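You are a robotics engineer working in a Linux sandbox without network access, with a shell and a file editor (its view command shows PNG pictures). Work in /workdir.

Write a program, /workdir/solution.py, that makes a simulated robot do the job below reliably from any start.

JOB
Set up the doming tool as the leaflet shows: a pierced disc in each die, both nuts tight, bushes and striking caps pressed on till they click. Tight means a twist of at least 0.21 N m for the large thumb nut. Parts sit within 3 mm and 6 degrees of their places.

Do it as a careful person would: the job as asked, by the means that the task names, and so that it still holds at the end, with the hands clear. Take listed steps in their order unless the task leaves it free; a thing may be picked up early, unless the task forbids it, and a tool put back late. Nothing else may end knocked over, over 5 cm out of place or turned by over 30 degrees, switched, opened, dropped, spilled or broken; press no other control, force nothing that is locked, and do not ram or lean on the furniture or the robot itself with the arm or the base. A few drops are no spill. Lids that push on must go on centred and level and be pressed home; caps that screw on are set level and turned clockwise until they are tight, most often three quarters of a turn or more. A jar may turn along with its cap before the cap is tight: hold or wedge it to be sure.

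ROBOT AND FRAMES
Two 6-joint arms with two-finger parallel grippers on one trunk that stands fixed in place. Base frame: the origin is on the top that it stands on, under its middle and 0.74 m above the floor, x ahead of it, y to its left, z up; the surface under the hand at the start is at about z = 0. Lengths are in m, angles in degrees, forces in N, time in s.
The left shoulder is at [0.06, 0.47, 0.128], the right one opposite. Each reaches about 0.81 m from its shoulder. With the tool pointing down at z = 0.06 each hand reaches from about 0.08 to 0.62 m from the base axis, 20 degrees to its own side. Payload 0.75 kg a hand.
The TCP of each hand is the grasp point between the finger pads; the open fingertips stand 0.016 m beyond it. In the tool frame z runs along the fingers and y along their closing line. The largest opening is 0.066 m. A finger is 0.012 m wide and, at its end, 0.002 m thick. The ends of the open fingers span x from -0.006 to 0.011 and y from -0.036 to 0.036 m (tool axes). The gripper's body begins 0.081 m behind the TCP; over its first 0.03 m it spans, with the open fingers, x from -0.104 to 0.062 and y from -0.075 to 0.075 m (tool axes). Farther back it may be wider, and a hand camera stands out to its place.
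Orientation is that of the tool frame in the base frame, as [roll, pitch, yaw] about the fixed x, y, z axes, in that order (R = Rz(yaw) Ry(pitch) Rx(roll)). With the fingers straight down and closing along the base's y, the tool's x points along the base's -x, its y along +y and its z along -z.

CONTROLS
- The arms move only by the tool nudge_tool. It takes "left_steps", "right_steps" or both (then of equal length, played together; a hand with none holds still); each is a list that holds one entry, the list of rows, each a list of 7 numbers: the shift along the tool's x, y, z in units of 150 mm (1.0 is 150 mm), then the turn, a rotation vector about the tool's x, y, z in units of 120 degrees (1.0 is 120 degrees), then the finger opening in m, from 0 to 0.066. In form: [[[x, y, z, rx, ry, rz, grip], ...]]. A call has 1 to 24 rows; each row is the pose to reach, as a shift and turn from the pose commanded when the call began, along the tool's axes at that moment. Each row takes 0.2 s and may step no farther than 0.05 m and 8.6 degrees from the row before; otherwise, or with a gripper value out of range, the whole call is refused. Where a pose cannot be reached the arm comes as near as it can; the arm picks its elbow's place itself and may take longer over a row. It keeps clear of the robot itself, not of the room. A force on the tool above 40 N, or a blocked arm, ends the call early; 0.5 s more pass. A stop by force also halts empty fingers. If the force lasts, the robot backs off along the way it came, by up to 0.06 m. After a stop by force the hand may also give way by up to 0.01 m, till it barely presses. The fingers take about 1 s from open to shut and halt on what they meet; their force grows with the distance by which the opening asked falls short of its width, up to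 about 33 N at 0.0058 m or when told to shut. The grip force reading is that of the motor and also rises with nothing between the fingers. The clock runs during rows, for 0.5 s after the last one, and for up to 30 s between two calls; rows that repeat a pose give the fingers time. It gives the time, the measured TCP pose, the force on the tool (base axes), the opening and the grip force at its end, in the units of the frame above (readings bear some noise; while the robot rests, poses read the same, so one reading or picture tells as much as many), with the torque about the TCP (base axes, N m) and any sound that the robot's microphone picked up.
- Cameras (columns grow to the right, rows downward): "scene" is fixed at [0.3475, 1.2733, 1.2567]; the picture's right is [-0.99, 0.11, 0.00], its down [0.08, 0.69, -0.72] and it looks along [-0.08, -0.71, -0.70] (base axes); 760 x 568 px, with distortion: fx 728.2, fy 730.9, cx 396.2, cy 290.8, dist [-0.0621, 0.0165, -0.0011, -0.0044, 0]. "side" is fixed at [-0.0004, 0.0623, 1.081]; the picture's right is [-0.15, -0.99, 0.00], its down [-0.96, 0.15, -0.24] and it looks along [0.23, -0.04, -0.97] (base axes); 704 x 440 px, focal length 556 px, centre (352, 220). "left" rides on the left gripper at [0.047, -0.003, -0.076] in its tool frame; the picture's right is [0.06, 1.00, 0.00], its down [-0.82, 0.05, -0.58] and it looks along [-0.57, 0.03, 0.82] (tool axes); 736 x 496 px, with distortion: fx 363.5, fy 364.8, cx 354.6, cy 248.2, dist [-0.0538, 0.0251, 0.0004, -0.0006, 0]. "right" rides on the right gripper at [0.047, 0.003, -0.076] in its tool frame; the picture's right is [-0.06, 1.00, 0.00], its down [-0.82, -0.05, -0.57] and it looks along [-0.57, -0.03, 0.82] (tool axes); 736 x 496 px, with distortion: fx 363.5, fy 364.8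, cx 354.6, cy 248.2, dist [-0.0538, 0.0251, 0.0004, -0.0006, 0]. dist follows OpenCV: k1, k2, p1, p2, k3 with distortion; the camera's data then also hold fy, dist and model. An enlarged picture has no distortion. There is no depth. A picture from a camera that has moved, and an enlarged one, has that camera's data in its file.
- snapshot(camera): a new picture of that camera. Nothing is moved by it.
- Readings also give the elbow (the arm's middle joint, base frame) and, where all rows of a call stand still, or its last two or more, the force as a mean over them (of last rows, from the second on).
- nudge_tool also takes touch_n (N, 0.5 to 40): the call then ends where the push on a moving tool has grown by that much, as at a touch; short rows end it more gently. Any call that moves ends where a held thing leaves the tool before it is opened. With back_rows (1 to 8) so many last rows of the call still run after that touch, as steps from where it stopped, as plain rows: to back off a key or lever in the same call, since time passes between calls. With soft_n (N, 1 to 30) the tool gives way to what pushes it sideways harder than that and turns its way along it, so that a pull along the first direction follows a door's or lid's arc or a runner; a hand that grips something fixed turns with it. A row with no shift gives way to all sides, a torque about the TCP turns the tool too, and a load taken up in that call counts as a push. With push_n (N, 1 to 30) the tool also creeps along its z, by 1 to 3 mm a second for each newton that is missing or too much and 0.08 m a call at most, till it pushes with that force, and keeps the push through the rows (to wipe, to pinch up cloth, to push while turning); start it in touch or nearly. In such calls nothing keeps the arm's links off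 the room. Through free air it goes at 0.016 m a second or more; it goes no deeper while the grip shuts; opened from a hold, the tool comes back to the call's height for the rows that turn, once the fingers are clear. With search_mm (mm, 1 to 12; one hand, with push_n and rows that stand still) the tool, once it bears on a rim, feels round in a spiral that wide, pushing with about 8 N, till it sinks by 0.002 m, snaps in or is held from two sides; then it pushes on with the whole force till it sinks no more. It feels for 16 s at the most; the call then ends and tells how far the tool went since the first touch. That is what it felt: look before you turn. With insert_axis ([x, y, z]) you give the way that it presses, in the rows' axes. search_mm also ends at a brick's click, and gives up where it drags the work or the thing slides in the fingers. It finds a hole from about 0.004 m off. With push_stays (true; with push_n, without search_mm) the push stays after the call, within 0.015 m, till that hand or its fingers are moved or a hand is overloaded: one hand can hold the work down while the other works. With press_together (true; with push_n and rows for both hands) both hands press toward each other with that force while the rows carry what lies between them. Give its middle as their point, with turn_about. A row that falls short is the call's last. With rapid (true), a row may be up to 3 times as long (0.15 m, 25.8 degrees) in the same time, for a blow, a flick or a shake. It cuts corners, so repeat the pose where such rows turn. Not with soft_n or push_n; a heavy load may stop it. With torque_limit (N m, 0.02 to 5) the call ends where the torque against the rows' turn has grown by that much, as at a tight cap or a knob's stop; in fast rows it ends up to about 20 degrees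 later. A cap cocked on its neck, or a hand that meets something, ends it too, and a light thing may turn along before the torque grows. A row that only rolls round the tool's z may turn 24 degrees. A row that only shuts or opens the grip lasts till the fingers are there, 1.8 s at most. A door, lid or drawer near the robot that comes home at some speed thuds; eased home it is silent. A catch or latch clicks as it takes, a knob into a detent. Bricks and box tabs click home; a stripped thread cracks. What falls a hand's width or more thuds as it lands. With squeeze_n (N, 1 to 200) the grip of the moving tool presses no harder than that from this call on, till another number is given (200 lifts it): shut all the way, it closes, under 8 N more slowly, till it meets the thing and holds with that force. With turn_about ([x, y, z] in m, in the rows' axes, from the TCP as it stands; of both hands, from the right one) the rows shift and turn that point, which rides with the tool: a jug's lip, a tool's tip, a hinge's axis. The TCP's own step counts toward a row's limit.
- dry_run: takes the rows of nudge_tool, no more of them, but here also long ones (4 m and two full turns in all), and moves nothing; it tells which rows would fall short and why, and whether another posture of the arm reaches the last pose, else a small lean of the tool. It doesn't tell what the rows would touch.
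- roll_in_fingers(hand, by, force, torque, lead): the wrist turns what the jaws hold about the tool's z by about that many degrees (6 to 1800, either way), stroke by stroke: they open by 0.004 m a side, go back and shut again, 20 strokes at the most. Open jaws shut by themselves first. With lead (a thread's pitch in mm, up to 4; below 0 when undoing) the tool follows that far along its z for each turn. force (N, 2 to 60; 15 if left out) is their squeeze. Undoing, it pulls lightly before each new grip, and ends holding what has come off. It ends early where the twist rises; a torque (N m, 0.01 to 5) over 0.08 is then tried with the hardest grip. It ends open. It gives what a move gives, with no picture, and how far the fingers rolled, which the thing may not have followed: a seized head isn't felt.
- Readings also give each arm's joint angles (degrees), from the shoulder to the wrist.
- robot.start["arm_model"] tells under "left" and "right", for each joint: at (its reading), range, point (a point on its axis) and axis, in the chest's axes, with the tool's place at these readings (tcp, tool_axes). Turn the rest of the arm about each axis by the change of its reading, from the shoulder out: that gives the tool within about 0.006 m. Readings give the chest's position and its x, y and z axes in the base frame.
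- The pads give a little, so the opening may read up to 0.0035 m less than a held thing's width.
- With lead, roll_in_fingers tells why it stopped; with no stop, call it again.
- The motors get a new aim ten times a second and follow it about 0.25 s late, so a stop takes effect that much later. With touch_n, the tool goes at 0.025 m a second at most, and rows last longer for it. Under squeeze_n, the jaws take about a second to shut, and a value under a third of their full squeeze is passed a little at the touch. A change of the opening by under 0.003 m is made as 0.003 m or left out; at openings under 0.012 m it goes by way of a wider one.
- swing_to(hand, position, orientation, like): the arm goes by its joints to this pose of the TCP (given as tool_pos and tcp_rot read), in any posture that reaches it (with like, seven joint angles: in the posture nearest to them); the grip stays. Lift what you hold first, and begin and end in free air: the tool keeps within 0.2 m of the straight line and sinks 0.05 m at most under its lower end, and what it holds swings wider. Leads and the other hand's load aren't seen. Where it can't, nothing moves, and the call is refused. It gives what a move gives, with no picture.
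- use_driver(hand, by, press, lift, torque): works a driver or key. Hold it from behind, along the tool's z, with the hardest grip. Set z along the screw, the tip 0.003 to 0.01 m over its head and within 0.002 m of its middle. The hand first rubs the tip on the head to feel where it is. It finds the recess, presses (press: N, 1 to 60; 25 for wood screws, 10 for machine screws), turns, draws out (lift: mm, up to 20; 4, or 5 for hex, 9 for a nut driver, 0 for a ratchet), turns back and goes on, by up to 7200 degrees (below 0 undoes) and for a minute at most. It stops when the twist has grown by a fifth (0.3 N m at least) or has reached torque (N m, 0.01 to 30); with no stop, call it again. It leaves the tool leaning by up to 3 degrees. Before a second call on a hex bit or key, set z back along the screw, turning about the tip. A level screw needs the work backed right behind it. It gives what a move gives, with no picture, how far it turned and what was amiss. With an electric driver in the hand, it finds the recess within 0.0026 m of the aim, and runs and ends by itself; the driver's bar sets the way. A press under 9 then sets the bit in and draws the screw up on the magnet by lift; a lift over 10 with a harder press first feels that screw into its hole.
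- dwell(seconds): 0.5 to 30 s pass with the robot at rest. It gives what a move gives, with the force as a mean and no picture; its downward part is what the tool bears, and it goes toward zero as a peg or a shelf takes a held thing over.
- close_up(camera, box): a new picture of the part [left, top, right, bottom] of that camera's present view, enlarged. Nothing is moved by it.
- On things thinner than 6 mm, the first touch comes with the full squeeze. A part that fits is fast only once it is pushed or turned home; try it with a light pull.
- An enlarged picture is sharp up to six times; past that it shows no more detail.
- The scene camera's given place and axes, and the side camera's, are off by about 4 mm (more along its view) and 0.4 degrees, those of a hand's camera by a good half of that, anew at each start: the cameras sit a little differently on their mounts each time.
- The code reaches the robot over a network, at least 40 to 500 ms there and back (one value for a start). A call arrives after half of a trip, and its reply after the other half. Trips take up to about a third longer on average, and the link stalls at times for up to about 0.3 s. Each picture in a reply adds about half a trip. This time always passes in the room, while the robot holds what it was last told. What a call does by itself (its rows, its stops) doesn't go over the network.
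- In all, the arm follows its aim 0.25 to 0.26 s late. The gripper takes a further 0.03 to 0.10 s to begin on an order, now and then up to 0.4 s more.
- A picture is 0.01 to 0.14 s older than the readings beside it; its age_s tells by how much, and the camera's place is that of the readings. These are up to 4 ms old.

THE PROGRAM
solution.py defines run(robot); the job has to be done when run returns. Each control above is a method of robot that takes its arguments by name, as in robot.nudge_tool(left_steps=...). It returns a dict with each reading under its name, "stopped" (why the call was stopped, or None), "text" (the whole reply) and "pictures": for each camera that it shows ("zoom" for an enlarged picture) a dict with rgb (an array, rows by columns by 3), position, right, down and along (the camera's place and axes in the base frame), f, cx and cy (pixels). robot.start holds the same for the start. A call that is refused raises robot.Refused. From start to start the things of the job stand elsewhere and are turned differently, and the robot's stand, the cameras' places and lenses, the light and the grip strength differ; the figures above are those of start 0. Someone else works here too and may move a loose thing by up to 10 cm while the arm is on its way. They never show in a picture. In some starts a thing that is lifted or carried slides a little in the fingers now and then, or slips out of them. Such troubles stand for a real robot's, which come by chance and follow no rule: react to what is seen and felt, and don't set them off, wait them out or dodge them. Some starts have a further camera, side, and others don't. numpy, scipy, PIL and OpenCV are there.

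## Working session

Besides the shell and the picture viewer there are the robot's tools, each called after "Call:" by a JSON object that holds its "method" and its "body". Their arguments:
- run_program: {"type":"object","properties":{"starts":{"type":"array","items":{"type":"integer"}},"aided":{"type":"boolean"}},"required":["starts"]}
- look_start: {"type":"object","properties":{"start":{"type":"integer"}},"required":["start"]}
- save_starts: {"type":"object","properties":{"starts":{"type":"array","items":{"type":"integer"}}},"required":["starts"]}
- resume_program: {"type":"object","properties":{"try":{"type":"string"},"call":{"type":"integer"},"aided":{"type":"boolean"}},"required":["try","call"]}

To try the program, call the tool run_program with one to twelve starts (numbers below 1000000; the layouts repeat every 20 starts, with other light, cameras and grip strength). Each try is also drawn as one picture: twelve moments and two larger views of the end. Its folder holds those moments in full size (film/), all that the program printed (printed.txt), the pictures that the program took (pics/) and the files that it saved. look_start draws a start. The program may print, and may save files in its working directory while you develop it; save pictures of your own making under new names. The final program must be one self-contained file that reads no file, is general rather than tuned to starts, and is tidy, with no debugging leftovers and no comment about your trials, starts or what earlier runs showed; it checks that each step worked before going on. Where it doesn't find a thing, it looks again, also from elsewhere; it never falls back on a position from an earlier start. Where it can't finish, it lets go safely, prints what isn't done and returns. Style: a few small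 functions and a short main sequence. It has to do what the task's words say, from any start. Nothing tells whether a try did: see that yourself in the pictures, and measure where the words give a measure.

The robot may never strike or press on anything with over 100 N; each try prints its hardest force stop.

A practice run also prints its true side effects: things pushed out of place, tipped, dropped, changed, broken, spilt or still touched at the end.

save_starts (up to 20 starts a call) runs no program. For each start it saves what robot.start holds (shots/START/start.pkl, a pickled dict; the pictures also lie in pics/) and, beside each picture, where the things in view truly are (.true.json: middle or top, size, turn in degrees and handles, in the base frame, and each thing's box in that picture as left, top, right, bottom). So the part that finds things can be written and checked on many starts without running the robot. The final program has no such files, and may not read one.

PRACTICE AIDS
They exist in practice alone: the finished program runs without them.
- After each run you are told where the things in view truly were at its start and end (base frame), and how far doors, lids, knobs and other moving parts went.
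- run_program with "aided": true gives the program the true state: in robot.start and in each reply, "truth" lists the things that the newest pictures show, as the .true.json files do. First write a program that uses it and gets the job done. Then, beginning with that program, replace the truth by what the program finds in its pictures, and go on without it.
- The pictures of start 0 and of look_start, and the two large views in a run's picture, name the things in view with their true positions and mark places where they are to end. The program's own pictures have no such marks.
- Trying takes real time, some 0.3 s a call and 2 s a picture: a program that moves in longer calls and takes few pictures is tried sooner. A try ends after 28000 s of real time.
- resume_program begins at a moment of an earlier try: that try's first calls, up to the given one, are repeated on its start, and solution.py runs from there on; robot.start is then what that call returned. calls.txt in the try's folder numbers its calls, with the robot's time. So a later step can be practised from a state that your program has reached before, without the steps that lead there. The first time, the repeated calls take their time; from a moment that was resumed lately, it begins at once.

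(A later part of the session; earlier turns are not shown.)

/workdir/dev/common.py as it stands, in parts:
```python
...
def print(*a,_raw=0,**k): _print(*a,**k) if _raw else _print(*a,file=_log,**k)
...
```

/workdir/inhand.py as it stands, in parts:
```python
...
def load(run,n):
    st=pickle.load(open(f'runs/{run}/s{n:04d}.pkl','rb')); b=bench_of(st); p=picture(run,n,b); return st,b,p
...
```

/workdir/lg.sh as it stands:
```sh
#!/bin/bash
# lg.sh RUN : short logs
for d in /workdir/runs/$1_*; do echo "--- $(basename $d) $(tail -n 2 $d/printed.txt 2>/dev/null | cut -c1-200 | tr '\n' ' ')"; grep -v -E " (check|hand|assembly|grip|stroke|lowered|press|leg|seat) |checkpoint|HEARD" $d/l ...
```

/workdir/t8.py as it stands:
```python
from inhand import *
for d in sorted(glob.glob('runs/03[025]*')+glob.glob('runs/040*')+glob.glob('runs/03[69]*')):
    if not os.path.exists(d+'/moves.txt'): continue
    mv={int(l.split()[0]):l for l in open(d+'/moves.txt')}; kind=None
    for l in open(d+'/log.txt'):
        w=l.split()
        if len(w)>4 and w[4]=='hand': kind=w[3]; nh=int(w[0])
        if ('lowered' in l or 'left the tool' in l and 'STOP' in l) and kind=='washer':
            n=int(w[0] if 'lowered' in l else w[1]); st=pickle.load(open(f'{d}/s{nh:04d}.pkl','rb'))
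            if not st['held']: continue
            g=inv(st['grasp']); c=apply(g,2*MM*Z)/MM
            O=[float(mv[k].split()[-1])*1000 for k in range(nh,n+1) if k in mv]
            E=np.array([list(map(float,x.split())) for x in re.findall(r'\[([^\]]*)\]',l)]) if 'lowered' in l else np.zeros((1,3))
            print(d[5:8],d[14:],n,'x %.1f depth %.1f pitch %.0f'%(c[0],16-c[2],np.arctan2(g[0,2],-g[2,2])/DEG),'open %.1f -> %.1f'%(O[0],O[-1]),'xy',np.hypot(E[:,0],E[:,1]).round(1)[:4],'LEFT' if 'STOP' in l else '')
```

Call:
{"method": "run_program", "body": {"starts": [55,58,59,35,38,39,20,21], "aided": true}}

```text
start 55: the program ran to its end; ended at 1160 s after 772 calls; force stops 0; side effects: none; picture: runs/043_start55/film.png
truly, at the start (base frame, m): die bolster middle [0.319, -0.089, 0.046], turned 32.0 degrees; guide plate middle [0.325, -0.466, 0.026], turned 1.0 degrees; cup die middle [0.43, 0.232, 0.024], turned -90.0 degrees; pierced disc middle [0.35, 0.255, 0.024], turned -90.0 degrees; post sleeve middle [0.353, 0.125, 0.03], turned -11.0 degrees; thick washer middle [0.285, 0.265, 0.021], turned -90.0 degrees; doming punch middle [0.41, -0.294, 0.044], turned -89.0 degrees; cup die middle [0.43, 0.128, 0.024], turned -90.0 degrees; pierced disc middle [0.35, 0.18, 0.024], turned -90.0 degrees; post sleeve middle [0.428, 0.034, 0.011], turned -2.0 degrees; thick washer middle [0.285, 0.15, 0.021], turned -90.0 degrees; doming punch middle [0.411, -0.379, 0.044], turned -89.0 degrees; large thumb nut middle [0.256, 0.211, 0.017], turned 14.0 degrees; guide bush middle [0.346, -0.301, 0.02], turned -87.0 degrees; striking cap middle [0.237, -0.298, 0.019], turned -89.0 degrees; large thumb nut middle [0.243, 0.13, 0.017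], turned -90.0 degrees
truly, at the end (base frame, m): die bolster middle [0.319, -0.089, 0.046], turned 32.0 degrees; guide plate middle [0.318, -0.089, 0.065], turned 32.0 degrees; cup die middle [0.288, -0.108, 0.033], turned -119.0 degrees; pierced disc middle [0.288, -0.108, 0.046], turned -106.0 degrees; post sleeve middle [0.401, -0.037, 0.039], turned -11.0 degrees; thick washer middle [0.235, -0.14, 0.072], turned 43.0 degrees; doming punch middle [0.349, -0.07, 0.082], turned -72.0 degrees; cup die middle [0.349, -0.07, 0.033], turned -43.0 degrees; pierced disc middle [0.349, -0.07, 0.046], turned -91.0 degrees; post sleeve middle [0.235, -0.14, 0.039], turned -159.0 degrees; thick washer middle [0.401, -0.037, 0.072], turned -59.0 degrees; doming punch middle [0.287, -0.108, 0.082], turned -42.0 degrees; large thumb nut middle [0.235, -0.14, 0.081], turned 172.0 degrees; guide bush middle [0.349, -0.07, 0.071], turned -72.0 degrees; striking cap middle [0.287, -0.108, 0.12], turned -73.0 degrees; large thumb nut middle [0.402, -0.037, 0.081], turned -124.0 degrees

start 58: the program ran to its end; ended at 1175 s after 760 calls; force stops 0; side effects: none; picture: runs/043_start58/film.png
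truly, at the start (base frame, m): die bolster middle [0.229, -0.081, 0.046], turned 35.0 degrees; guide plate middle [0.295, -0.405, 0.026], turned 0.0 degrees; cup die middle [0.388, 0.341, 0.024], turned 114.0 degrees; pierced disc middle [0.306, 0.311, 0.024], turned -94.0 degrees; post sleeve middle [0.257, 0.155, 0.03], turned 49.0 degrees; thick washer middle [0.241, 0.324, 0.021], turned -94.0 degrees; doming punch middle [0.383, -0.235, 0.044], turned -90.0 degrees; cup die middle [0.374, 0.126, 0.024], turned 98.0 degrees; pierced disc middle [0.301, 0.236, 0.024], turned -94.0 degrees; post sleeve middle [0.25, 0.256, 0.03], turned 11.0 degrees; thick washer middle [0.234, 0.21, 0.021], turned -94.0 degrees; doming punch middle [0.383, -0.32, 0.044], turned -90.0 degrees; large thumb nut middle [0.192, 0.244, 0.017], turned 149.0 degrees; guide bush middle [0.295, -0.235, 0.02], turned -90.0 degrees; striking cap middle [0.21, -0.235, 0.019], turned -90.0 degrees; large thumb nut middle [0.191, 0.192, 0.017], turned -94.0 degrees
truly, at the end (base frame, m): die bolster middle [0.229, -0.081, 0.046], turned 35.0 degrees; guide plate middle [0.229, -0.08, 0.065], turned 36.0 degrees; cup die middle [0.2, -0.102, 0.033], turned -46.0 degrees; pierced disc middle [0.259, -0.06, 0.046], turned -162.0 degrees; post sleeve middle [0.309, -0.024, 0.039], turned -51.0 degrees; thick washer middle [0.309, -0.024, 0.072], turned -49.0 degrees; doming punch middle [0.258, -0.059, 0.082], turned -85.0 degrees; cup die middle [0.259, -0.06, 0.033], turned 133.0 degrees; pierced disc middle [0.2, -0.102, 0.046], turned -121.0 degrees; post sleeve middle [0.149, -0.138, 0.039], turned 78.0 degrees; thick washer middle [0.149, -0.138, 0.072], turned -2.0 degrees; doming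 punch middle [0.2, -0.101, 0.082], turned -84.0 degrees; large thumb nut middle [0.309, -0.024, 0.081], turned -142.0 degrees; guide bush middle [0.258, -0.059, 0.071], turned -70.0 degrees; striking cap middle [0.2, -0.102, 0.118], turned -85.0 degrees; large thumb nut middle [0.149, -0.137, 0.081], turned 116.0 degrees

start 59: the program ran to its end; ended at 1431 s after 826 calls; force stops 0; side effects: none; picture: runs/043_start59/film.png
truly, at the start (base frame, m): die bolster middle [0.3, -0.049, 0.046], turned 11.0 degrees; guide plate middle [0.324, -0.482, 0.026], turned -6.0 degrees; cup die middle [0.421, 0.283, 0.024], turned -165.0 degrees; pierced disc middle [0.35, 0.255, 0.024], turned -90.0 degrees; post sleeve middle [0.336, 0.115, 0.03], turned -8.0 degrees; thick washer middle [0.285, 0.265, 0.021], turned -90.0 degrees; doming punch middle [0.418, -0.238, 0.035], turned -27.0 degrees; cup die middle [0.43, 0.128, 0.024], turned -90.0 degrees; pierced disc middle [0.35, 0.18, 0.024], turned -90.0 degrees; post sleeve middle [0.33, 0.04, 0.011], turned -177.0 degrees; thick washer middle [0.285, 0.15, 0.021], turned -90.0 degrees; doming punch middle [0.42, -0.407, 0.044], turned -96.0 degrees; large thumb nut middle [0.223, 0.229, 0.017], turned 165.0 degrees; guide bush middle [0.344, -0.272, 0.018], turned 24.0 degrees; striking cap middle [0.235, -0.29, 0.019], turned 14.0 degrees; large thumb nut middle [0.228, 0.094, 0.017], turned -45.0 degrees
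truly, at the end (base frame, m): die bolster middle [0.3, -0.049, 0.046], turned 9.0 degrees; guide plate middle [0.3, -0.049, 0.065], turned 9.0 degrees; cup die middle [0.264, -0.055, 0.033], turned -96.0 degrees; pierced disc middle [0.264, -0.054, 0.046], turned -125.0 degrees; post sleeve middle [0.397, -0.034, 0.039], turned -28.0 degrees; thick washer middle [0.202, -0.065, 0.072], turned -129.0 degrees; doming punch middle [0.335, -0.043, 0.082], turned -3.0 degrees; cup die middle [0.335, -0.044, 0.033], turned -66.0 degrees; pierced disc middle [0.335, -0.043, 0.046], turned -112.0 degrees; post sleeve middle [0.203, -0.065, 0.039], turned -123.0 degrees; thick washer middle [0.397, -0.034, 0.072], turned -121.0 degrees; doming punch middle [0.264, -0.054, 0.082], turned -28.0 degrees; large thumb nut middle [0.203, -0.065, 0.081], turned -3.0 degrees; guide bush middle [0.265, -0.054, 0.071], turned 18.0 degrees; striking cap middle [0.336, -0.043, 0.118], turned 37.0 degrees; large thumb nut middle [0.396, -0.034, 0.081], turned -43.0 degrees

start 35: the program ran to its end; ended at 1155 s after 742 calls; force stops 0; side effects: none; picture: runs/043_start35/film.png
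truly, at the start (base frame, m): die bolster middle [0.319, -0.089, 0.046], turned 32.0 degrees; guide plate middle [0.325, -0.466, 0.026], turned 1.0 degrees; cup die middle [0.43, 0.232, 0.024], turned -90.0 degrees; pierced disc middle [0.35, 0.255, 0.024], turned -90.0 degrees; post sleeve middle [0.353, 0.125, 0.03], turned -11.0 degrees; thick washer middle [0.285, 0.265, 0.021], turned -90.0 degrees; doming punch middle [0.41, -0.294, 0.044], turned -89.0 degrees; cup die middle [0.43, 0.128, 0.024], turned -90.0 degrees; pierced disc middle [0.35, 0.18, 0.024], turned -90.0 degrees; post sleeve middle [0.428, 0.034, 0.011], turned -2.0 degrees; thick washer middle [0.285, 0.15, 0.021], turned -90.0 degrees; doming punch middle [0.411, -0.379, 0.044], turned -89.0 degrees; large thumb nut middle [0.256, 0.211, 0.017], turned 14.0 degrees; guide bush middle [0.346, -0.301, 0.02], turned -87.0 degrees; striking cap middle [0.237, -0.298, 0.019], turned -89.0 degrees; large thumb nut middle [0.243, 0.13, 0.017], turned -90.0 degrees
truly, at the end (base frame, m): die bolster middle [0.319, -0.089, 0.046], turned 31.0 degrees; guide plate middle [0.319, -0.089, 0.065], turned 31.0 degrees; cup die middle [0.288, -0.108, 0.033], turned -104.0 degrees; pierced disc middle [0.35, -0.07, 0.046], turned -91.0 degrees; post sleeve middle [0.403, -0.039, 0.039], turned 21.0 degrees; thick washer middle [0.235, -0.14, 0.072], turned 44.0 degrees; doming punch middle [0.288, -0.108, 0.082], turned -58.0 degrees; cup die middle [0.35, -0.07, 0.033], turned -76.0 degrees; pierced disc middle [0.289, -0.107, 0.046], turned -132.0 degrees; post sleeve middle [0.234, -0.14, 0.039], turned -162.0 degrees; thick washer middle [0.402, -0.039, 0.072], turned -65.0 degrees; doming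 punch middle [0.349, -0.071, 0.082], turned -43.0 degrees; large thumb nut middle [0.235, -0.14, 0.081], turned -62.0 degrees; guide bush middle [0.288, -0.108, 0.071], turned -56.0 degrees; striking cap middle [0.288, -0.108, 0.118], turned -73.0 degrees; large thumb nut middle [0.402, -0.038, 0.081], turned -123.0 degrees

start 38: the program ran to its end; ended at 1247 s after 745 calls; force stops 0; side effects: none; picture: runs/043_start38/film.png
truly, at the start (base frame, m): die bolster middle [0.229, -0.081, 0.046], turned 35.0 degrees; guide plate middle [0.295, -0.405, 0.026], turned 0.0 degrees; cup die middle [0.387, 0.341, 0.024], turned 114.0 degrees; pierced disc middle [0.305, 0.311, 0.024], turned -94.0 degrees; post sleeve middle [0.257, 0.155, 0.03], turned 49.0 degrees; thick washer middle [0.241, 0.325, 0.021], turned -94.0 degrees; doming punch middle [0.383, -0.235, 0.044], turned -90.0 degrees; cup die middle [0.374, 0.126, 0.024], turned 98.0 degrees; pierced disc middle [0.301, 0.236, 0.024], turned -94.0 degrees; post sleeve middle [0.25, 0.256, 0.03], turned 11.0 degrees; thick washer middle [0.234, 0.21, 0.021], turned -94.0 degrees; doming punch middle [0.383, -0.32, 0.044], turned -90.0 degrees; large thumb nut middle [0.192, 0.244, 0.017], turned 149.0 degrees; guide bush middle [0.295, -0.235, 0.02], turned -90.0 degrees; striking cap middle [0.21, -0.235, 0.019], turned -90.0 degrees; large thumb nut middle [0.191, 0.192, 0.017], turned -94.0 degrees
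truly, at the end (base frame, m): die bolster middle [0.229, -0.08, 0.046], turned 36.0 degrees; guide plate middle [0.229, -0.08, 0.065], turned 36.0 degrees; cup die middle [0.199, -0.101, 0.033], turned -46.0 degrees; pierced disc middle [0.258, -0.06, 0.046], turned -104.0 degrees; post sleeve middle [0.309, -0.023, 0.039], turned -21.0 degrees; thick washer middle [0.309, -0.023, 0.072], turned -168.0 degrees; doming punch middle [0.258, -0.059, 0.082], turned -85.0 degrees; cup die middle [0.259, -0.06, 0.033], turned 148.0 degrees; pierced disc middle [0.2, -0.101, 0.046], turned -133.0 degrees; post sleeve middle [0.15, -0.138, 0.039], turned 90.0 degrees; thick washer middle [0.149, -0.137, 0.072], turned -3.0 degrees; doming punch middle [0.2, -0.101, 0.082], turned -85.0 degrees; large thumb nut middle [0.149, -0.137, 0.081], turned -138.0 degrees; guide bush middle [0.258, -0.059, 0.071], turned -70.0 degrees; striking cap middle [0.258, -0.059, 0.118], turned -84.0 degrees; large thumb nut middle [0.309, -0.023, 0.081], turned 86.0 degrees

start 39: the program ran to its end; ended at 1142 s after 788 calls; force stops 0; side effects: none; picture: runs/043_start39/film.png
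truly, at the start (base frame, m): die bolster middle [0.3, -0.048, 0.046], turned 11.0 degrees; guide plate middle [0.324, -0.482, 0.026], turned -6.0 degrees; cup die middle [0.421, 0.283, 0.024], turned -165.0 degrees; pierced disc middle [0.35, 0.255, 0.024], turned -90.0 degrees; post sleeve middle [0.336, 0.115, 0.03], turned -8.0 degrees; thick washer middle [0.285, 0.265, 0.021], turned -90.0 degrees; doming punch middle [0.418, -0.238, 0.035], turned -27.0 degrees; cup die middle [0.43, 0.128, 0.024], turned -90.0 degrees; pierced disc middle [0.35, 0.18, 0.024], turned -90.0 degrees; post sleeve middle [0.33, 0.04, 0.011], turned -177.0 degrees; thick washer middle [0.285, 0.15, 0.021], turned -90.0 degrees; doming punch middle [0.42, -0.406, 0.044], turned -96.0 degrees; large thumb nut middle [0.223, 0.229, 0.017], turned 165.0 degrees; guide bush middle [0.344, -0.272, 0.018], turned 24.0 degrees; striking cap middle [0.236, -0.29, 0.019], turned 14.0 degrees; large thumb nut middle [0.228, 0.094, 0.017], turned -45.0 degrees
truly, at the end (base frame, m): die bolster middle [0.3, -0.052, 0.046], turned 8.0 degrees; guide plate middle [0.3, -0.052, 0.065], turned 8.0 degrees; cup die middle [0.265, -0.057, 0.033], turned -98.0 degrees; pierced disc middle [0.265, -0.057, 0.046], turned -142.0 degrees; post sleeve middle [0.397, -0.037, 0.039], turned -29.0 degrees; thick washer middle [0.204, -0.066, 0.072], turned -129.0 degrees; doming punch middle [0.336, -0.046, 0.082], turned -4.0 degrees; cup die middle [0.337, -0.047, 0.033], turned -67.0 degrees; pierced disc middle [0.336, -0.047, 0.046], turned -113.0 degrees; post sleeve middle [0.203, -0.065, 0.039], turned -109.0 degrees; thick washer middle [0.397, -0.037, 0.072], turned -120.0 degrees; doming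 punch middle [0.264, -0.056, 0.082], turned -73.0 degrees; large thumb nut middle [0.203, -0.066, 0.081], turned -158.0 degrees; guide bush middle [0.264, -0.057, 0.071], turned 18.0 degrees; striking cap middle [0.336, -0.046, 0.12], turned 37.0 degrees; large thumb nut middle [0.397, -0.038, 0.081], turned -142.0 degrees

start 20: the program ran to its end; ended at 1421 s after 763 calls; force stops 0; side effects: none; picture: runs/043_start20/film.png
truly, at the start (base frame, m): die bolster middle [0.328, -0.014, 0.046], turned -89.0 degrees; guide plate middle [0.333, -0.365, 0.026], turned -5.0 degrees; cup die middle [0.43, 0.332, 0.024], turned -90.0 degrees; pierced disc middle [0.35, 0.355, 0.024], turned -90.0 degrees; post sleeve middle [0.355, 0.178, 0.03], turned 39.0 degrees; thick washer middle [0.285, 0.365, 0.021], turned -90.0 degrees; doming punch middle [0.409, -0.11, 0.018], turned 175.0 degrees; cup die middle [0.43, 0.228, 0.024], turned -90.0 degrees; pierced disc middle [0.35, 0.28, 0.024], turned -90.0 degrees; post sleeve middle [0.257, 0.184, 0.03], turned 41.0 degrees; thick washer middle [0.285, 0.25, 0.021], turned -90.0 degrees; doming punch middle [0.429, -0.288, 0.044], turned -95.0 degrees; large thumb nut middle [0.243, 0.325, 0.017], turned -90.0 degrees; guide bush middle [0.334, -0.2, 0.02], turned -140.0 degrees; striking cap middle [0.234, -0.18, 0.019], turned 144.0 degrees; large thumb nut middle [0.404, 0.151, 0.008], turned 11.0 degrees
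truly, at the end (base frame, m): die bolster middle [0.328, -0.014, 0.046], turned -89.0 degrees; guide plate middle [0.328, -0.014, 0.065], turned 91.0 degrees; cup die middle [0.329, -0.05, 0.033], turned -120.0 degrees; pierced disc middle [0.328, 0.022, 0.046], turned -137.0 degrees; post sleeve middle [0.33, -0.111, 0.039], turned 52.0 degrees; thick washer middle [0.33, -0.112, 0.072], turned 78.0 degrees; doming punch middle [0.33, -0.05, 0.082], turned 99.0 degrees; cup die middle [0.327, 0.022, 0.033], turned -89.0 degrees; pierced disc middle [0.329, -0.05, 0.046], turned -104.0 degrees; post sleeve middle [0.326, 0.084, 0.039], turned 35.0 degrees; thick washer middle [0.327, 0.085, 0.072], turned -109.0 degrees; doming punch middle [0.327, 0.021, 0.082], turned -64.0 degrees; large thumb nut middle [0.327, 0.084, 0.081], turned -131.0 degrees; guide bush middle [0.329, -0.05, 0.071], turned -140.0 degrees; striking cap middle [0.327, 0.022, 0.12], turned -170.0 degrees; large thumb nut middle [0.33, -0.112, 0.081], turned 36.0 degrees

start 21: the program ran to its end; ended at 1257 s after 740 calls; force stops 0; side effects: none; picture: runs/043_start21/film.png
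truly, at the start (base frame, m): die bolster middle [0.322, -0.09, 0.046], turned -94.0 degrees; guide plate middle [0.345, -0.455, 0.026], turned 0.0 degrees; cup die middle [0.43, 0.232, 0.024], turned -90.0 degrees; pierced disc middle [0.35, 0.255, 0.024], turned -90.0 degrees; post sleeve middle [0.193, 0.031, 0.011], turned -179.0 degrees; thick washer middle [0.285, 0.265, 0.021], turned -90.0 degrees; doming punch middle [0.433, -0.285, 0.044], turned -90.0 degrees; cup die middle [0.415, 0.08, 0.024], turned 81.0 degrees; pierced disc middle [0.35, 0.18, 0.024], turned -90.0 degrees; post sleeve middle [0.232, 0.273, 0.03], turned 19.0 degrees; thick washer middle [0.285, 0.15, 0.021], turned -90.0 degrees; doming punch middle [0.433, -0.37, 0.044], turned -90.0 degrees; large thumb nut middle [0.243, 0.225, 0.017], turned -90.0 degrees; guide bush middle [0.314, -0.251, 0.02], turned 0.0 degrees; large thumb nut middle [0.236, 0.181, 0.017], turned -173.0 degrees; guide bush middle [0.364, -0.368, 0.02], turned -176.0 degrees
truly, at the end (base frame, m): die bolster middle [0.322, -0.09, 0.046], turned -94.0 degrees; guide plate middle [0.322, -0.089, 0.065], turned 86.0 degrees; cup die middle [0.319, -0.126, 0.033], turned -109.0 degrees; pierced disc middle [0.325, -0.055, 0.046], turned -110.0 degrees; post sleeve middle [0.315, -0.187, 0.039], turned -83.0 degrees; thick washer middle [0.329, 0.009, 0.072], turned -111.0 degrees; doming punch middle [0.325, -0.054, 0.082], turned -92.0 degrees; cup die middle [0.325, -0.055, 0.033], turned 63.0 degrees; pierced disc middle [0.319, -0.127, 0.046], turned 86.0 degrees; post sleeve middle [0.329, 0.008, 0.039], turned -1.0 degrees; thick washer middle [0.315, -0.187, 0.072], turned -137.0 degrees; doming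 punch middle [0.32, -0.126, 0.082], turned -93.0 degrees; large thumb nut middle [0.315, -0.188, 0.081], turned -173.0 degrees; guide bush middle [0.319, -0.125, 0.071], turned -18.0 degrees; striking cap middle [0.32, -0.126, 0.118], turned -118.0 degrees; large thumb nut middle [0.328, 0.008, 0.081], turned 135.0 degrees
```

```bash
cd /workdir; ./lg.sh 043 200; python3 t13.py '043_*' | cut -c1-260; sed -i "s#^for d in sorted(.*#for d in sorted(glob.glob('runs/'+sys.argv[1])):#" t8.py; python3 t8.py '043_*'
```

```text
--- 043_start20 
   35   73s l  found
DONE
snaps 4 lowerings 21 stagings 0 slid 2
--- 043_start21 
   35   67s l  found
DONE
snaps 4 lowerings 19 stagings 1 slid 0
--- 043_start35 
   34   61s l  found
DONE
snaps 4 lowerings 19 stagings 0 slid 1
--- 043_start38 
   35   66s l  found
DONE
snaps 4 lowerings 19 stagings 0 slid 0
--- 043_start39 
   34   60s l  found
DONE
snaps 4 lowerings 24 stagings 1 slid 1
--- 043_start55 
   34   60s l  found
DONE
snaps 4 lowerings 21 stagings 0 slid 0
--- 043_start58 
   35   61s l  found
DONE
snaps 4 lowerings 18 stagings 0 slid 0
--- 043_start59 
   34   69s l  found
sleeve: it isn't where it should be
  150  303s r  found
DONE
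snaps 4 lowerings 22 stagings 1 slid 3
043 20 | -0.1,-0.2(0.7) -0.3,-0.0(0.6) -1.1,-0.3(-0.8) -0.1,0.2(0.6) -0.6,0.0(0.2) -0.7,-0.4(0.1) -1.6,-0.0(-1.4) -1.9,-0.7(0.1)
043 21 | 2.1,-0.1(0.1) 1.2,-0.1(-0.2) 1.4,0.0(-0.3) 1.3,0.1(-0.6) 1.8,0.2(0.5) 2.5,0.2(0.2) 0.7,-0.0(-0.8)
043 35 | 3.5,-0.2(1.0) 2.2,-0.8(0.9) 0.2,-0.1(-0.1) 2.7,-0.2(0.4) 2.3,-0.2(0.1) 2.2,-0.1(0.2) 1.8,-0.3(0.4) 1.5,-1.3(0.4) | 2.5,-0.6(0.3) 1.3,-1.1(0.4) 1.9,-0.4(0.1) 3.1,-0.5(0.7) 1.7,-0.2(0.1) 1.2,-1.0(-0.0) 1.4,-0.3(-0.0) 2.2,-0.3(0.2)
043 38 | -0.1,0.1(0.2) 0.0,0.1(0.2) -0.0,-0.1(-0.0) 0.5,-0.1(-0.1) -0.0,-0.1(0.0) 1.2,-0.2(1.1) 0.5,0.2(0.5) -0.7,-0.1(-0.3)
043 39 | 4.6,1.3(0.8) 1.4,-0.2(-0.8) 1.8,0.5(0.1) 2.7,0.4(-0.3) 3.1,0.6(1.2) 2.7,0.7(-0.0) 1.5,-0.1(1.0) 1.5,-0.6(0.1)
043 55 | -0.8,-0.3(0.3) 2.2,-0.3(1.0) 2.0,-1.0(1.0) | 2.1,-0.3(0.3) 2.6,-0.2(1.4) 1.4,-0.0(0.1) 1.8,-0.2(0.4) 2.3,-0.4(1.5) | 2.0,-0.2(0.8) 1.2,-0.3(0.2) 1.7,-0.8(0.5) 1.5,0.0(0.4) 2.2,-0.5(1.1) 2.0,-0.2(0.1) 2.6,-0.4(1.4) 1.5,-0.8(0.6)
043 58 | 2.0,0.1(0.1) 2.1,0.1(0.1) 1.2,-0.7(0.3) 1.8,-0.8(0.7) 1.9,-0.2(-0.2) 1.6,0.3(-0.3) 0.8,0.1(-1.0) 2.0,-0.4(1.0)
043 59 | 1.9,0.4(1.0) 0.7,-0.3(-0.3) 1.3,-0.2(0.2) 0.5,0.2(-0.1) 2.3,0.5(0.2) 3.0,0.7(0.7) 0.7,-0.7(-0.1) 1.4,0.1(0.1) 1.8,0.1(0.7)
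[ 1.4 -0.2  0.3] [1.2 0.4 0.6] 0.47237739371270304
043 20 237 x 2.8 depth 4.5 pitch -1 open 22.6 -> 22.4 xy [0.4 0.2 0.4 0.4] 
043 20 270 x 2.6 depth 7.0 pitch 20 open 22.4 -> 22.4 xy [1.4 0.2 0.5 1.2] 
043 21 245 x 2.8 depth 7.8 pitch -0 open 22.3 -> 22.3 xy [0.7 0.6 0.9] 
043 21 255 x 2.3 depth 6.9 pitch -1 open 22.3 -> 22.3 xy [0.6 0.2 0.4 0.6] 
043 21 278 x 3.4 depth 8.1 pitch -30 open 22.0 -> 22.0 xy [0.3 0.7 0.8 0.9] 
043 35 232 x 2.5 depth 6.7 pitch -20 open 22.6 -> 22.6 xy [0.2 1.1 0.8 0.5] 
043 35 259 x 2.6 depth 7.9 pitch 20 open 22.2 -> 22.2 xy [1.9 0.2 0.2 0.6] 
043 38 241 x 3.9 depth 6.8 pitch -1 open 22.2 -> 22.2 xy [0.5 0.9 1.1 1. ] 
043 38 268 x 4.1 depth 6.4 pitch 19 open 22.0 -> 22.0 xy [0.5 0.9 1.1 0.9] 
043 39 244 x 4.3 depth 7.9 pitch -21 open 22.4 -> 22.0 xy [0.7 0.4 0.3] 
043 39 258 x 3.2 depth 6.5 pitch -24 open 22.0 -> 22.0 xy [0.4 2.5 4.4 6.5] 
043 39 267 x 3.2 depth 6.1 pitch -25 open 22.0 -> 22.0 xy [0.5 1.3 1.4] 
043 39 278 x 3.1 depth 5.8 pitch -27 open 22.0 -> 22.0 xy [0.6 0.4 1.2 1. ] 
043 39 299 x 3.7 depth 7.9 pitch -10 open 22.4 -> 22.4 xy [0.5 1.5 0.3 0.5] 
043 55 226 x 4.5 depth 7.2 pitch -20 open 22.8 -> 22.8 xy [1.4 1.1 1.1] 
043 55 238 x 4.0 depth 7.0 pitch -22 open 22.8 -> 22.8 xy [0.3 1.3 0.7 0.5] 
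043 55 261 x 3.3 depth 7.3 pitch 20 open 22.4 -> 22.4 xy [0.6 0.9 0.9 0.9] 
043 55 275 x 3.2 depth 7.4 pitch 20 open 22.4 -> 22.4 xy [0.7 1.1 1.4 0.9] 
043 58 273 x 4.3 depth 6.9 pitch -0 open 22.0 -> 22.0 xy [0.4 0.5 0.7 0.8] 
043 58 297 x 3.0 depth 8.4 pitch 20 open 22.0 -> 22.0 xy [0.6 0.8 0.5 0.8] 
043 59 279 x 4.4 depth 7.1 pitch -20 open 22.1 -> 22.1 xy [0.7 0.7 1.4 1.3] 
043 59 290 x 3.4 depth 5.0 pitch -24 open 22.1 -> 22.1 xy [0.5 1.1 1.2 1.5] 
043 59 311 x 4.8 depth 7.0 pitch -10 open 22.6 -> 22.6 xy [0.4 0.1 0.5 0.4] 
```

```bash
cd /workdir && for s in 55 39 20 58; do echo "-- $s"; grep -E "HEARD| cap (seat|check)| bush (seat|check)" runs/043_start$s/log.txt | sed -E 's/ +[0-9]+s / /' | cut -c1-150 | tail -22 | grep -v "check.*XX"; done; grep -c press runs/043_start55/log.txt; grep -n "lowered" runs/043_start55/log.txt | tail -3 | cut -c1-400
```

```text
-- 55
  596 r bush check [-0.3 0.7 0.3][-0.0 0.3 -0.1] 1.32
  616 r bush seat [-1.1 -0.4 0.6][-0.4 0.5 0.0] 1.25
  619 r bush check [-1.2 -0.3 0.6][0.2 0.6 0.0] 1.27
   HEARD 628 snap
  632 r bush check [-0.2 1.1 0.1][-0.1 0.3 -0.0] 1.27
  650 r bush seat [-0.4 0.1 0.5][0.1 0.5 -0.0] 1.29
  653 r bush check [-0.5 0.2 0.4][0.2 0.5 -0.0] 1.32
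   HEARD 663 snap
  712 r cap check [-2.2 -0.1 0.2][0.4 -0.7 -0.0] 1.15
  728 r cap seat [0.4 0.3 -0.2][0.4 -1.5 0.0] 1.20
  731 r cap check [0.4 0.2 -0.4][-0.4 -1.0 -0.1] 1.20
   HEARD 739 snap
  743 r cap check [-1.5 -0.3 -0.1][0.5 -1.6 -0.0] 1.19
   HEARD 759 snap
  761 r cap seat [-0.3 -0.1 -0.8][0.5 -0.8 -0.0] 1.22
  764 r cap check [-0.3 -0.0 0.7][-0.8 -0.7 0.0] 1.25
-- 39
  577 r bush check [0.4 -0.3 0.1][-0.5 0.6 0.1] 1.23
  599 r bush seat [-0.4 0.3 0.3][0.1 1.2 0.1] 1.26
  602 r bush check [-0.3 0.5 0.2][0.8 1.0 -0.1] 1.27
   HEARD 610 snap
  614 r bush check [0.2 0.0 -0.1][0.2 -0.3 0.4] 1.21
  664 r bush seat [-0.7 -0.2 0.6][0.6 1.0 -0.0] 1.30
  667 r bush check [-0.5 0.2 0.6][1.0 0.9 0.0] 1.30
   HEARD 677 snap
  728 r cap check [0.2 0.1 0.5][1.5 -2.7 -0.3] 1.17
   HEARD 745 snap
  747 r cap seat [0.5 0.6 0.1][-0.1 -1.5 0.0] 1.21
  750 r cap check [0.8 0.7 0.1][-0.8 -1.4 0.2] 1.23
  757 r cap check [-0.0 -0.0 0.5][0.6 -2.1 -0.1] 1.10
  775 r cap seat [0.1 0.2 0.4][-0.2 -0.5 -0.0] 1.20
  778 r cap check [0.5 0.3 0.1][-0.9 -0.9 0.1] 1.22
   HEARD 785 snap
-- 20
  537 r bush check [0.2 0.8 -0.8][0.3 -0.1 -0.1] 1.23
  589 r bush seat [-0.0 -1.2 0.2][-0.2 0.4 -0.1] 1.25
  594 l bush check [0.9 0.2 -0.1][0.6 0.3 0.0] 1.20
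   HEARD 603 snap
  609 r bush check [0.3 0.1 -0.4][0.0 -0.0 -0.0] 1.30
  626 r bush seat [-0.0 -0.5 0.6][0.0 0.2 -0.0] 1.28
  629 r bush check [-0.0 -0.3 0.2][0.4 0.5 -0.0] 1.30
   HEARD 637 snap
  691 r cap check [-0.2 0.0 -0.6][0.0 -1.0 0.0] 1.22
  709 r cap seat [0.8 0.0 -0.9][0.3 0.4 0.0] 1.15
  714 l cap check [1.8 1.0 -0.1][1.1 -1.1 -0.2] 1.19
   HEARD 719 snap
  727 r cap check [0.1 0.0 -1.2][0.1 -2.1 0.2] 1.19
  747 r cap seat [0.7 0.1 -0.9][0.5 -0.7 -0.0] 1.17
  750 r cap check [0.6 0.3 0.3][-0.6 -1.3 0.0] 1.24
   HEARD 760 snap
-- 58
  562 r bush check [1.4 0.2 -0.3][-0.1 -0.4 0.1] 1.29
  591 r bush seat [-0.4 0.2 0.6][-0.2 1.2 0.1] 1.25
  594 r bush check [-0.4 0.7 0.8][-0.2 1.3 0.0] 1.29
   HEARD 603 snap
  607 r bush check [0.9 -0.6 -1.5][-0.7 -0.2 0.1] 1.25
  627 r bush seat [-0.2 0.1 0.9][-0.2 1.2 0.0] 1.25
  630 r bush check [-0.6 0.1 1.0][0.0 1.2 -0.2] 1.25
   HEARD 639 snap
  694 r cap check [0.5 0.4 -0.4][1.4 -1.2 -0.2] 1.15
  712 r cap seat [0.6 0.4 -0.7][-1.0 -0.4 -0.0] 1.16
  715 r cap check [0.7 0.5 -0.7][-1.2 -0.2 0.3] 1.22
   HEARD 724 snap
  728 r cap check [0.6 1.1 -1.0][1.2 -1.7 0.4] 1.14
  746 r cap seat [-0.1 0.5 -1.5][-0.9 -0.1 -0.0] 1.19
  749 r cap check [0.0 0.4 0.7][-1.5 -0.3 0.2] 1.25
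   HEARD 757 snap
16
257:  705 1075s r  lowered  [-0.1 0.3 37.1]-1 [-0.7 -0.2 32.9]-0 [-0.9 -0.6 29.1]-0 [0.2 0.4 13.4]-0 [-0.2 -0.4 0.1]-1 35.4
268:  724 1100s r  lowered  [-0.2 0.2 6.7]3 [-1.0 -0.5 -0.2]3 36.4
285:  757 1141s r  lowered  [-0.0 0.4 7.2]3 [-0.4 -0.9 1.7]3 [0.1 -0.4 -2.0]6 37.1
```

```bash
cd /workdir && grep -h -E " press " runs/043_start{55,39,20,58}/log.txt | sed -E 's/ +[0-9]+s / /' | cut -c1-300 | head -20; python3 - <<'E'
import pickle,glob
for s in (55,39,20,58,21,35,38,59):
    F=sorted(glob.glob(f'/workdir/runs/043_start{s}/s*.pkl'))[-9:]
    print(s,[(f[-8:-4],[(t['foot_top_z'],t['tilt']) for t in pickle.load(open(f,'rb'))['truth'] if t['name']=='striking cap' and t['centre'][2]>.1]) for f in F[-5:-3]+F[-2:]])
E
ls runs/043_start55 | grep -v -E "^(o|s|ck)[0-9]"; cat runs/043_start55/printed.txt | tail -5
```

```text
  624 r  press  [0.2 -0.1 0.2]6 43.9
  625 r  press  [0.5 0.1 -0.1]14 43.9
  626 r  press  [0.3 0.0 -0.2]10 43.9
  627 r  press  [0.4 0.3 -0.4]18 43.9
  628 r  press  [0.4 -0.2 -0.8]21 43.5
  658 r  press  [-0.2 0.0 0.3]8 44.5
  659 r  press  [-0.2 -0.0 0.1]11 44.5
  660 r  press  [-0.1 -0.0 0.0]15 44.5
  661 r  press  [-0.1 -0.1 -0.0]20 44.5
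  662 r  press  [0.0 -0.1 -0.1]22 44.5
  663 r  press  [-0.8 -0.1 -1.0]27 44.5
  736 r  press  [0.9 1.3 3.8]14 12.2
  737 r  press  [0.5 0.8 3.7]13 12.2
  738 r  press  [0.5 1.0 3.5]16 12.2
  739 r  press  [0.5 0.5 2.6]20 12.2
  769 r  press  [0.9 2.1 4.2]15 11.9
  606 r  press  [0.6 0.2 0.3]11 43.7
  607 r  press  [0.7 0.1 0.3]14 43.7
  608 r  press  [0.7 -0.0 0.3]15 43.7
  609 r  press  [0.7 -0.1 0.0]17 43.7
55 [('0743', []), ('0751', [([0.134, 0.153], 1)]), ('0761', [([0.11, 0.129], 0)]), ('0764', [([0.11, 0.129], 0)])]
39 [('0757', [([0.11, 0.129], 0)]), ('0765', [([0.11, 0.129], 0)]), ('0775', [([0.11, 0.129], 0)]), ('0778', [([0.11, 0.129], 0)])]
20 [('0727', [([0.11, 0.129], 0)]), ('0737', [([0.11, 0.129], 0)]), ('0747', [([0.11, 0.129], 0)]), ('0750', [([0.11, 0.129], 0)])]
58 [('0728', []), ('0736', [([0.133, 0.152], 0)]), ('0746', [([0.11, 0.129], 0)]), ('0749', [([0.11, 0.129], 0)])]
21 [('0708', []), ('0717', [([0.129, 0.148], 1)]), ('0726', [([0.11, 0.129], 0)]), ('0729', [([0.11, 0.129], 0)])]
35 [('0711', []), ('0719', [([0.134, 0.154], 0)]), ('0728', [([0.11, 0.129], 0)]), ('0731', [([0.11, 0.129], 0)])]
38 [('0713', [([0.109, 0.128], 0)]), ('0721', [([0.109, 0.128], 0)]), ('0731', [([0.109, 0.128], 0)]), ('0734', [([0.109, 0.128], 0)])]
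59 [('0796', [([0.109, 0.128], 0)]), ('0804', [([0.109, 0.128], 0)]), ('0814', [([0.109, 0.128], 0)]), ('0817', [([0.109, 0.128], 0)])]
calls.txt
film
film.png
log.txt
moves.txt
pics
printed.txt
solution.py
```

```bash
cd /workdir && cat build.py && wc -l src/* && grep -n "note(" src/*.py
```

```text
import sys,glob
parts=[open(f).read().rstrip('\n') for f in sorted(glob.glob('/workdir/src/*.py'))]
text='\n\n\n'.join(parts)+'\n'
open('/workdir/core.py','w').write(text)
for h in sys.argv[1:]:
    if h!='final': text+='\n\n'+open('/workdir/dev/common.py').read()+'\n'+open(f'/workdir/dev/{h}.py').read()
if sys.argv[1:]: open('/workdir/solution.py','w').write(text)
   61 src/10_geometry.py
  180 src/20_arm.py
  198 src/30_shapes.py
  177 src/40_vision.py
  144 src/50_calibrate.py
  214 src/60_find.py
  174 src/70_bench.py
  118 src/75_plan.py
  179 src/80_handle.py
  109 src/85_fasten.py
  127 src/90_main.py
 1681 total
src/70_bench.py:135:        note("assembly", self.arm, self.assembly[0], seen, share)
src/70_bench.py:160:        note("found", self.arm, None)
src/80_handle.py:13:    note("check", bench.arm, part, seen.frame, seen.score)
src/80_handle.py:38:    note("grip", arm, part)
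src/80_handle.py:61:    note("hand", bench.arm, part, seen.frame, rivals)
src/80_handle.py:116:        note("lower", arm, None, place, foot)
src/80_handle.py:121:    note("lowered", arm, None, place, foot)
src/80_handle.py:166:    note("seat", bench.arm, Thing(step.kind, frames[0]), seen.frame, seen.score)
src/80_handle.py:178:    note("seat", bench.arm, Thing(step.kind, seat), seen.frame, seen.score)
src/85_fasten.py:27:    note("check", bench.arm, nut, seen.frame, seen.score)
src/85_fasten.py:49:    note("stroke", arm, nut, None, twists)
src/85_fasten.py:97:        note("press", arm, None, part.frame[:3, 3] + top, PRESS_TIPS)
src/90_main.py:32:    note("leg", leg.arm, leg, seat)
```

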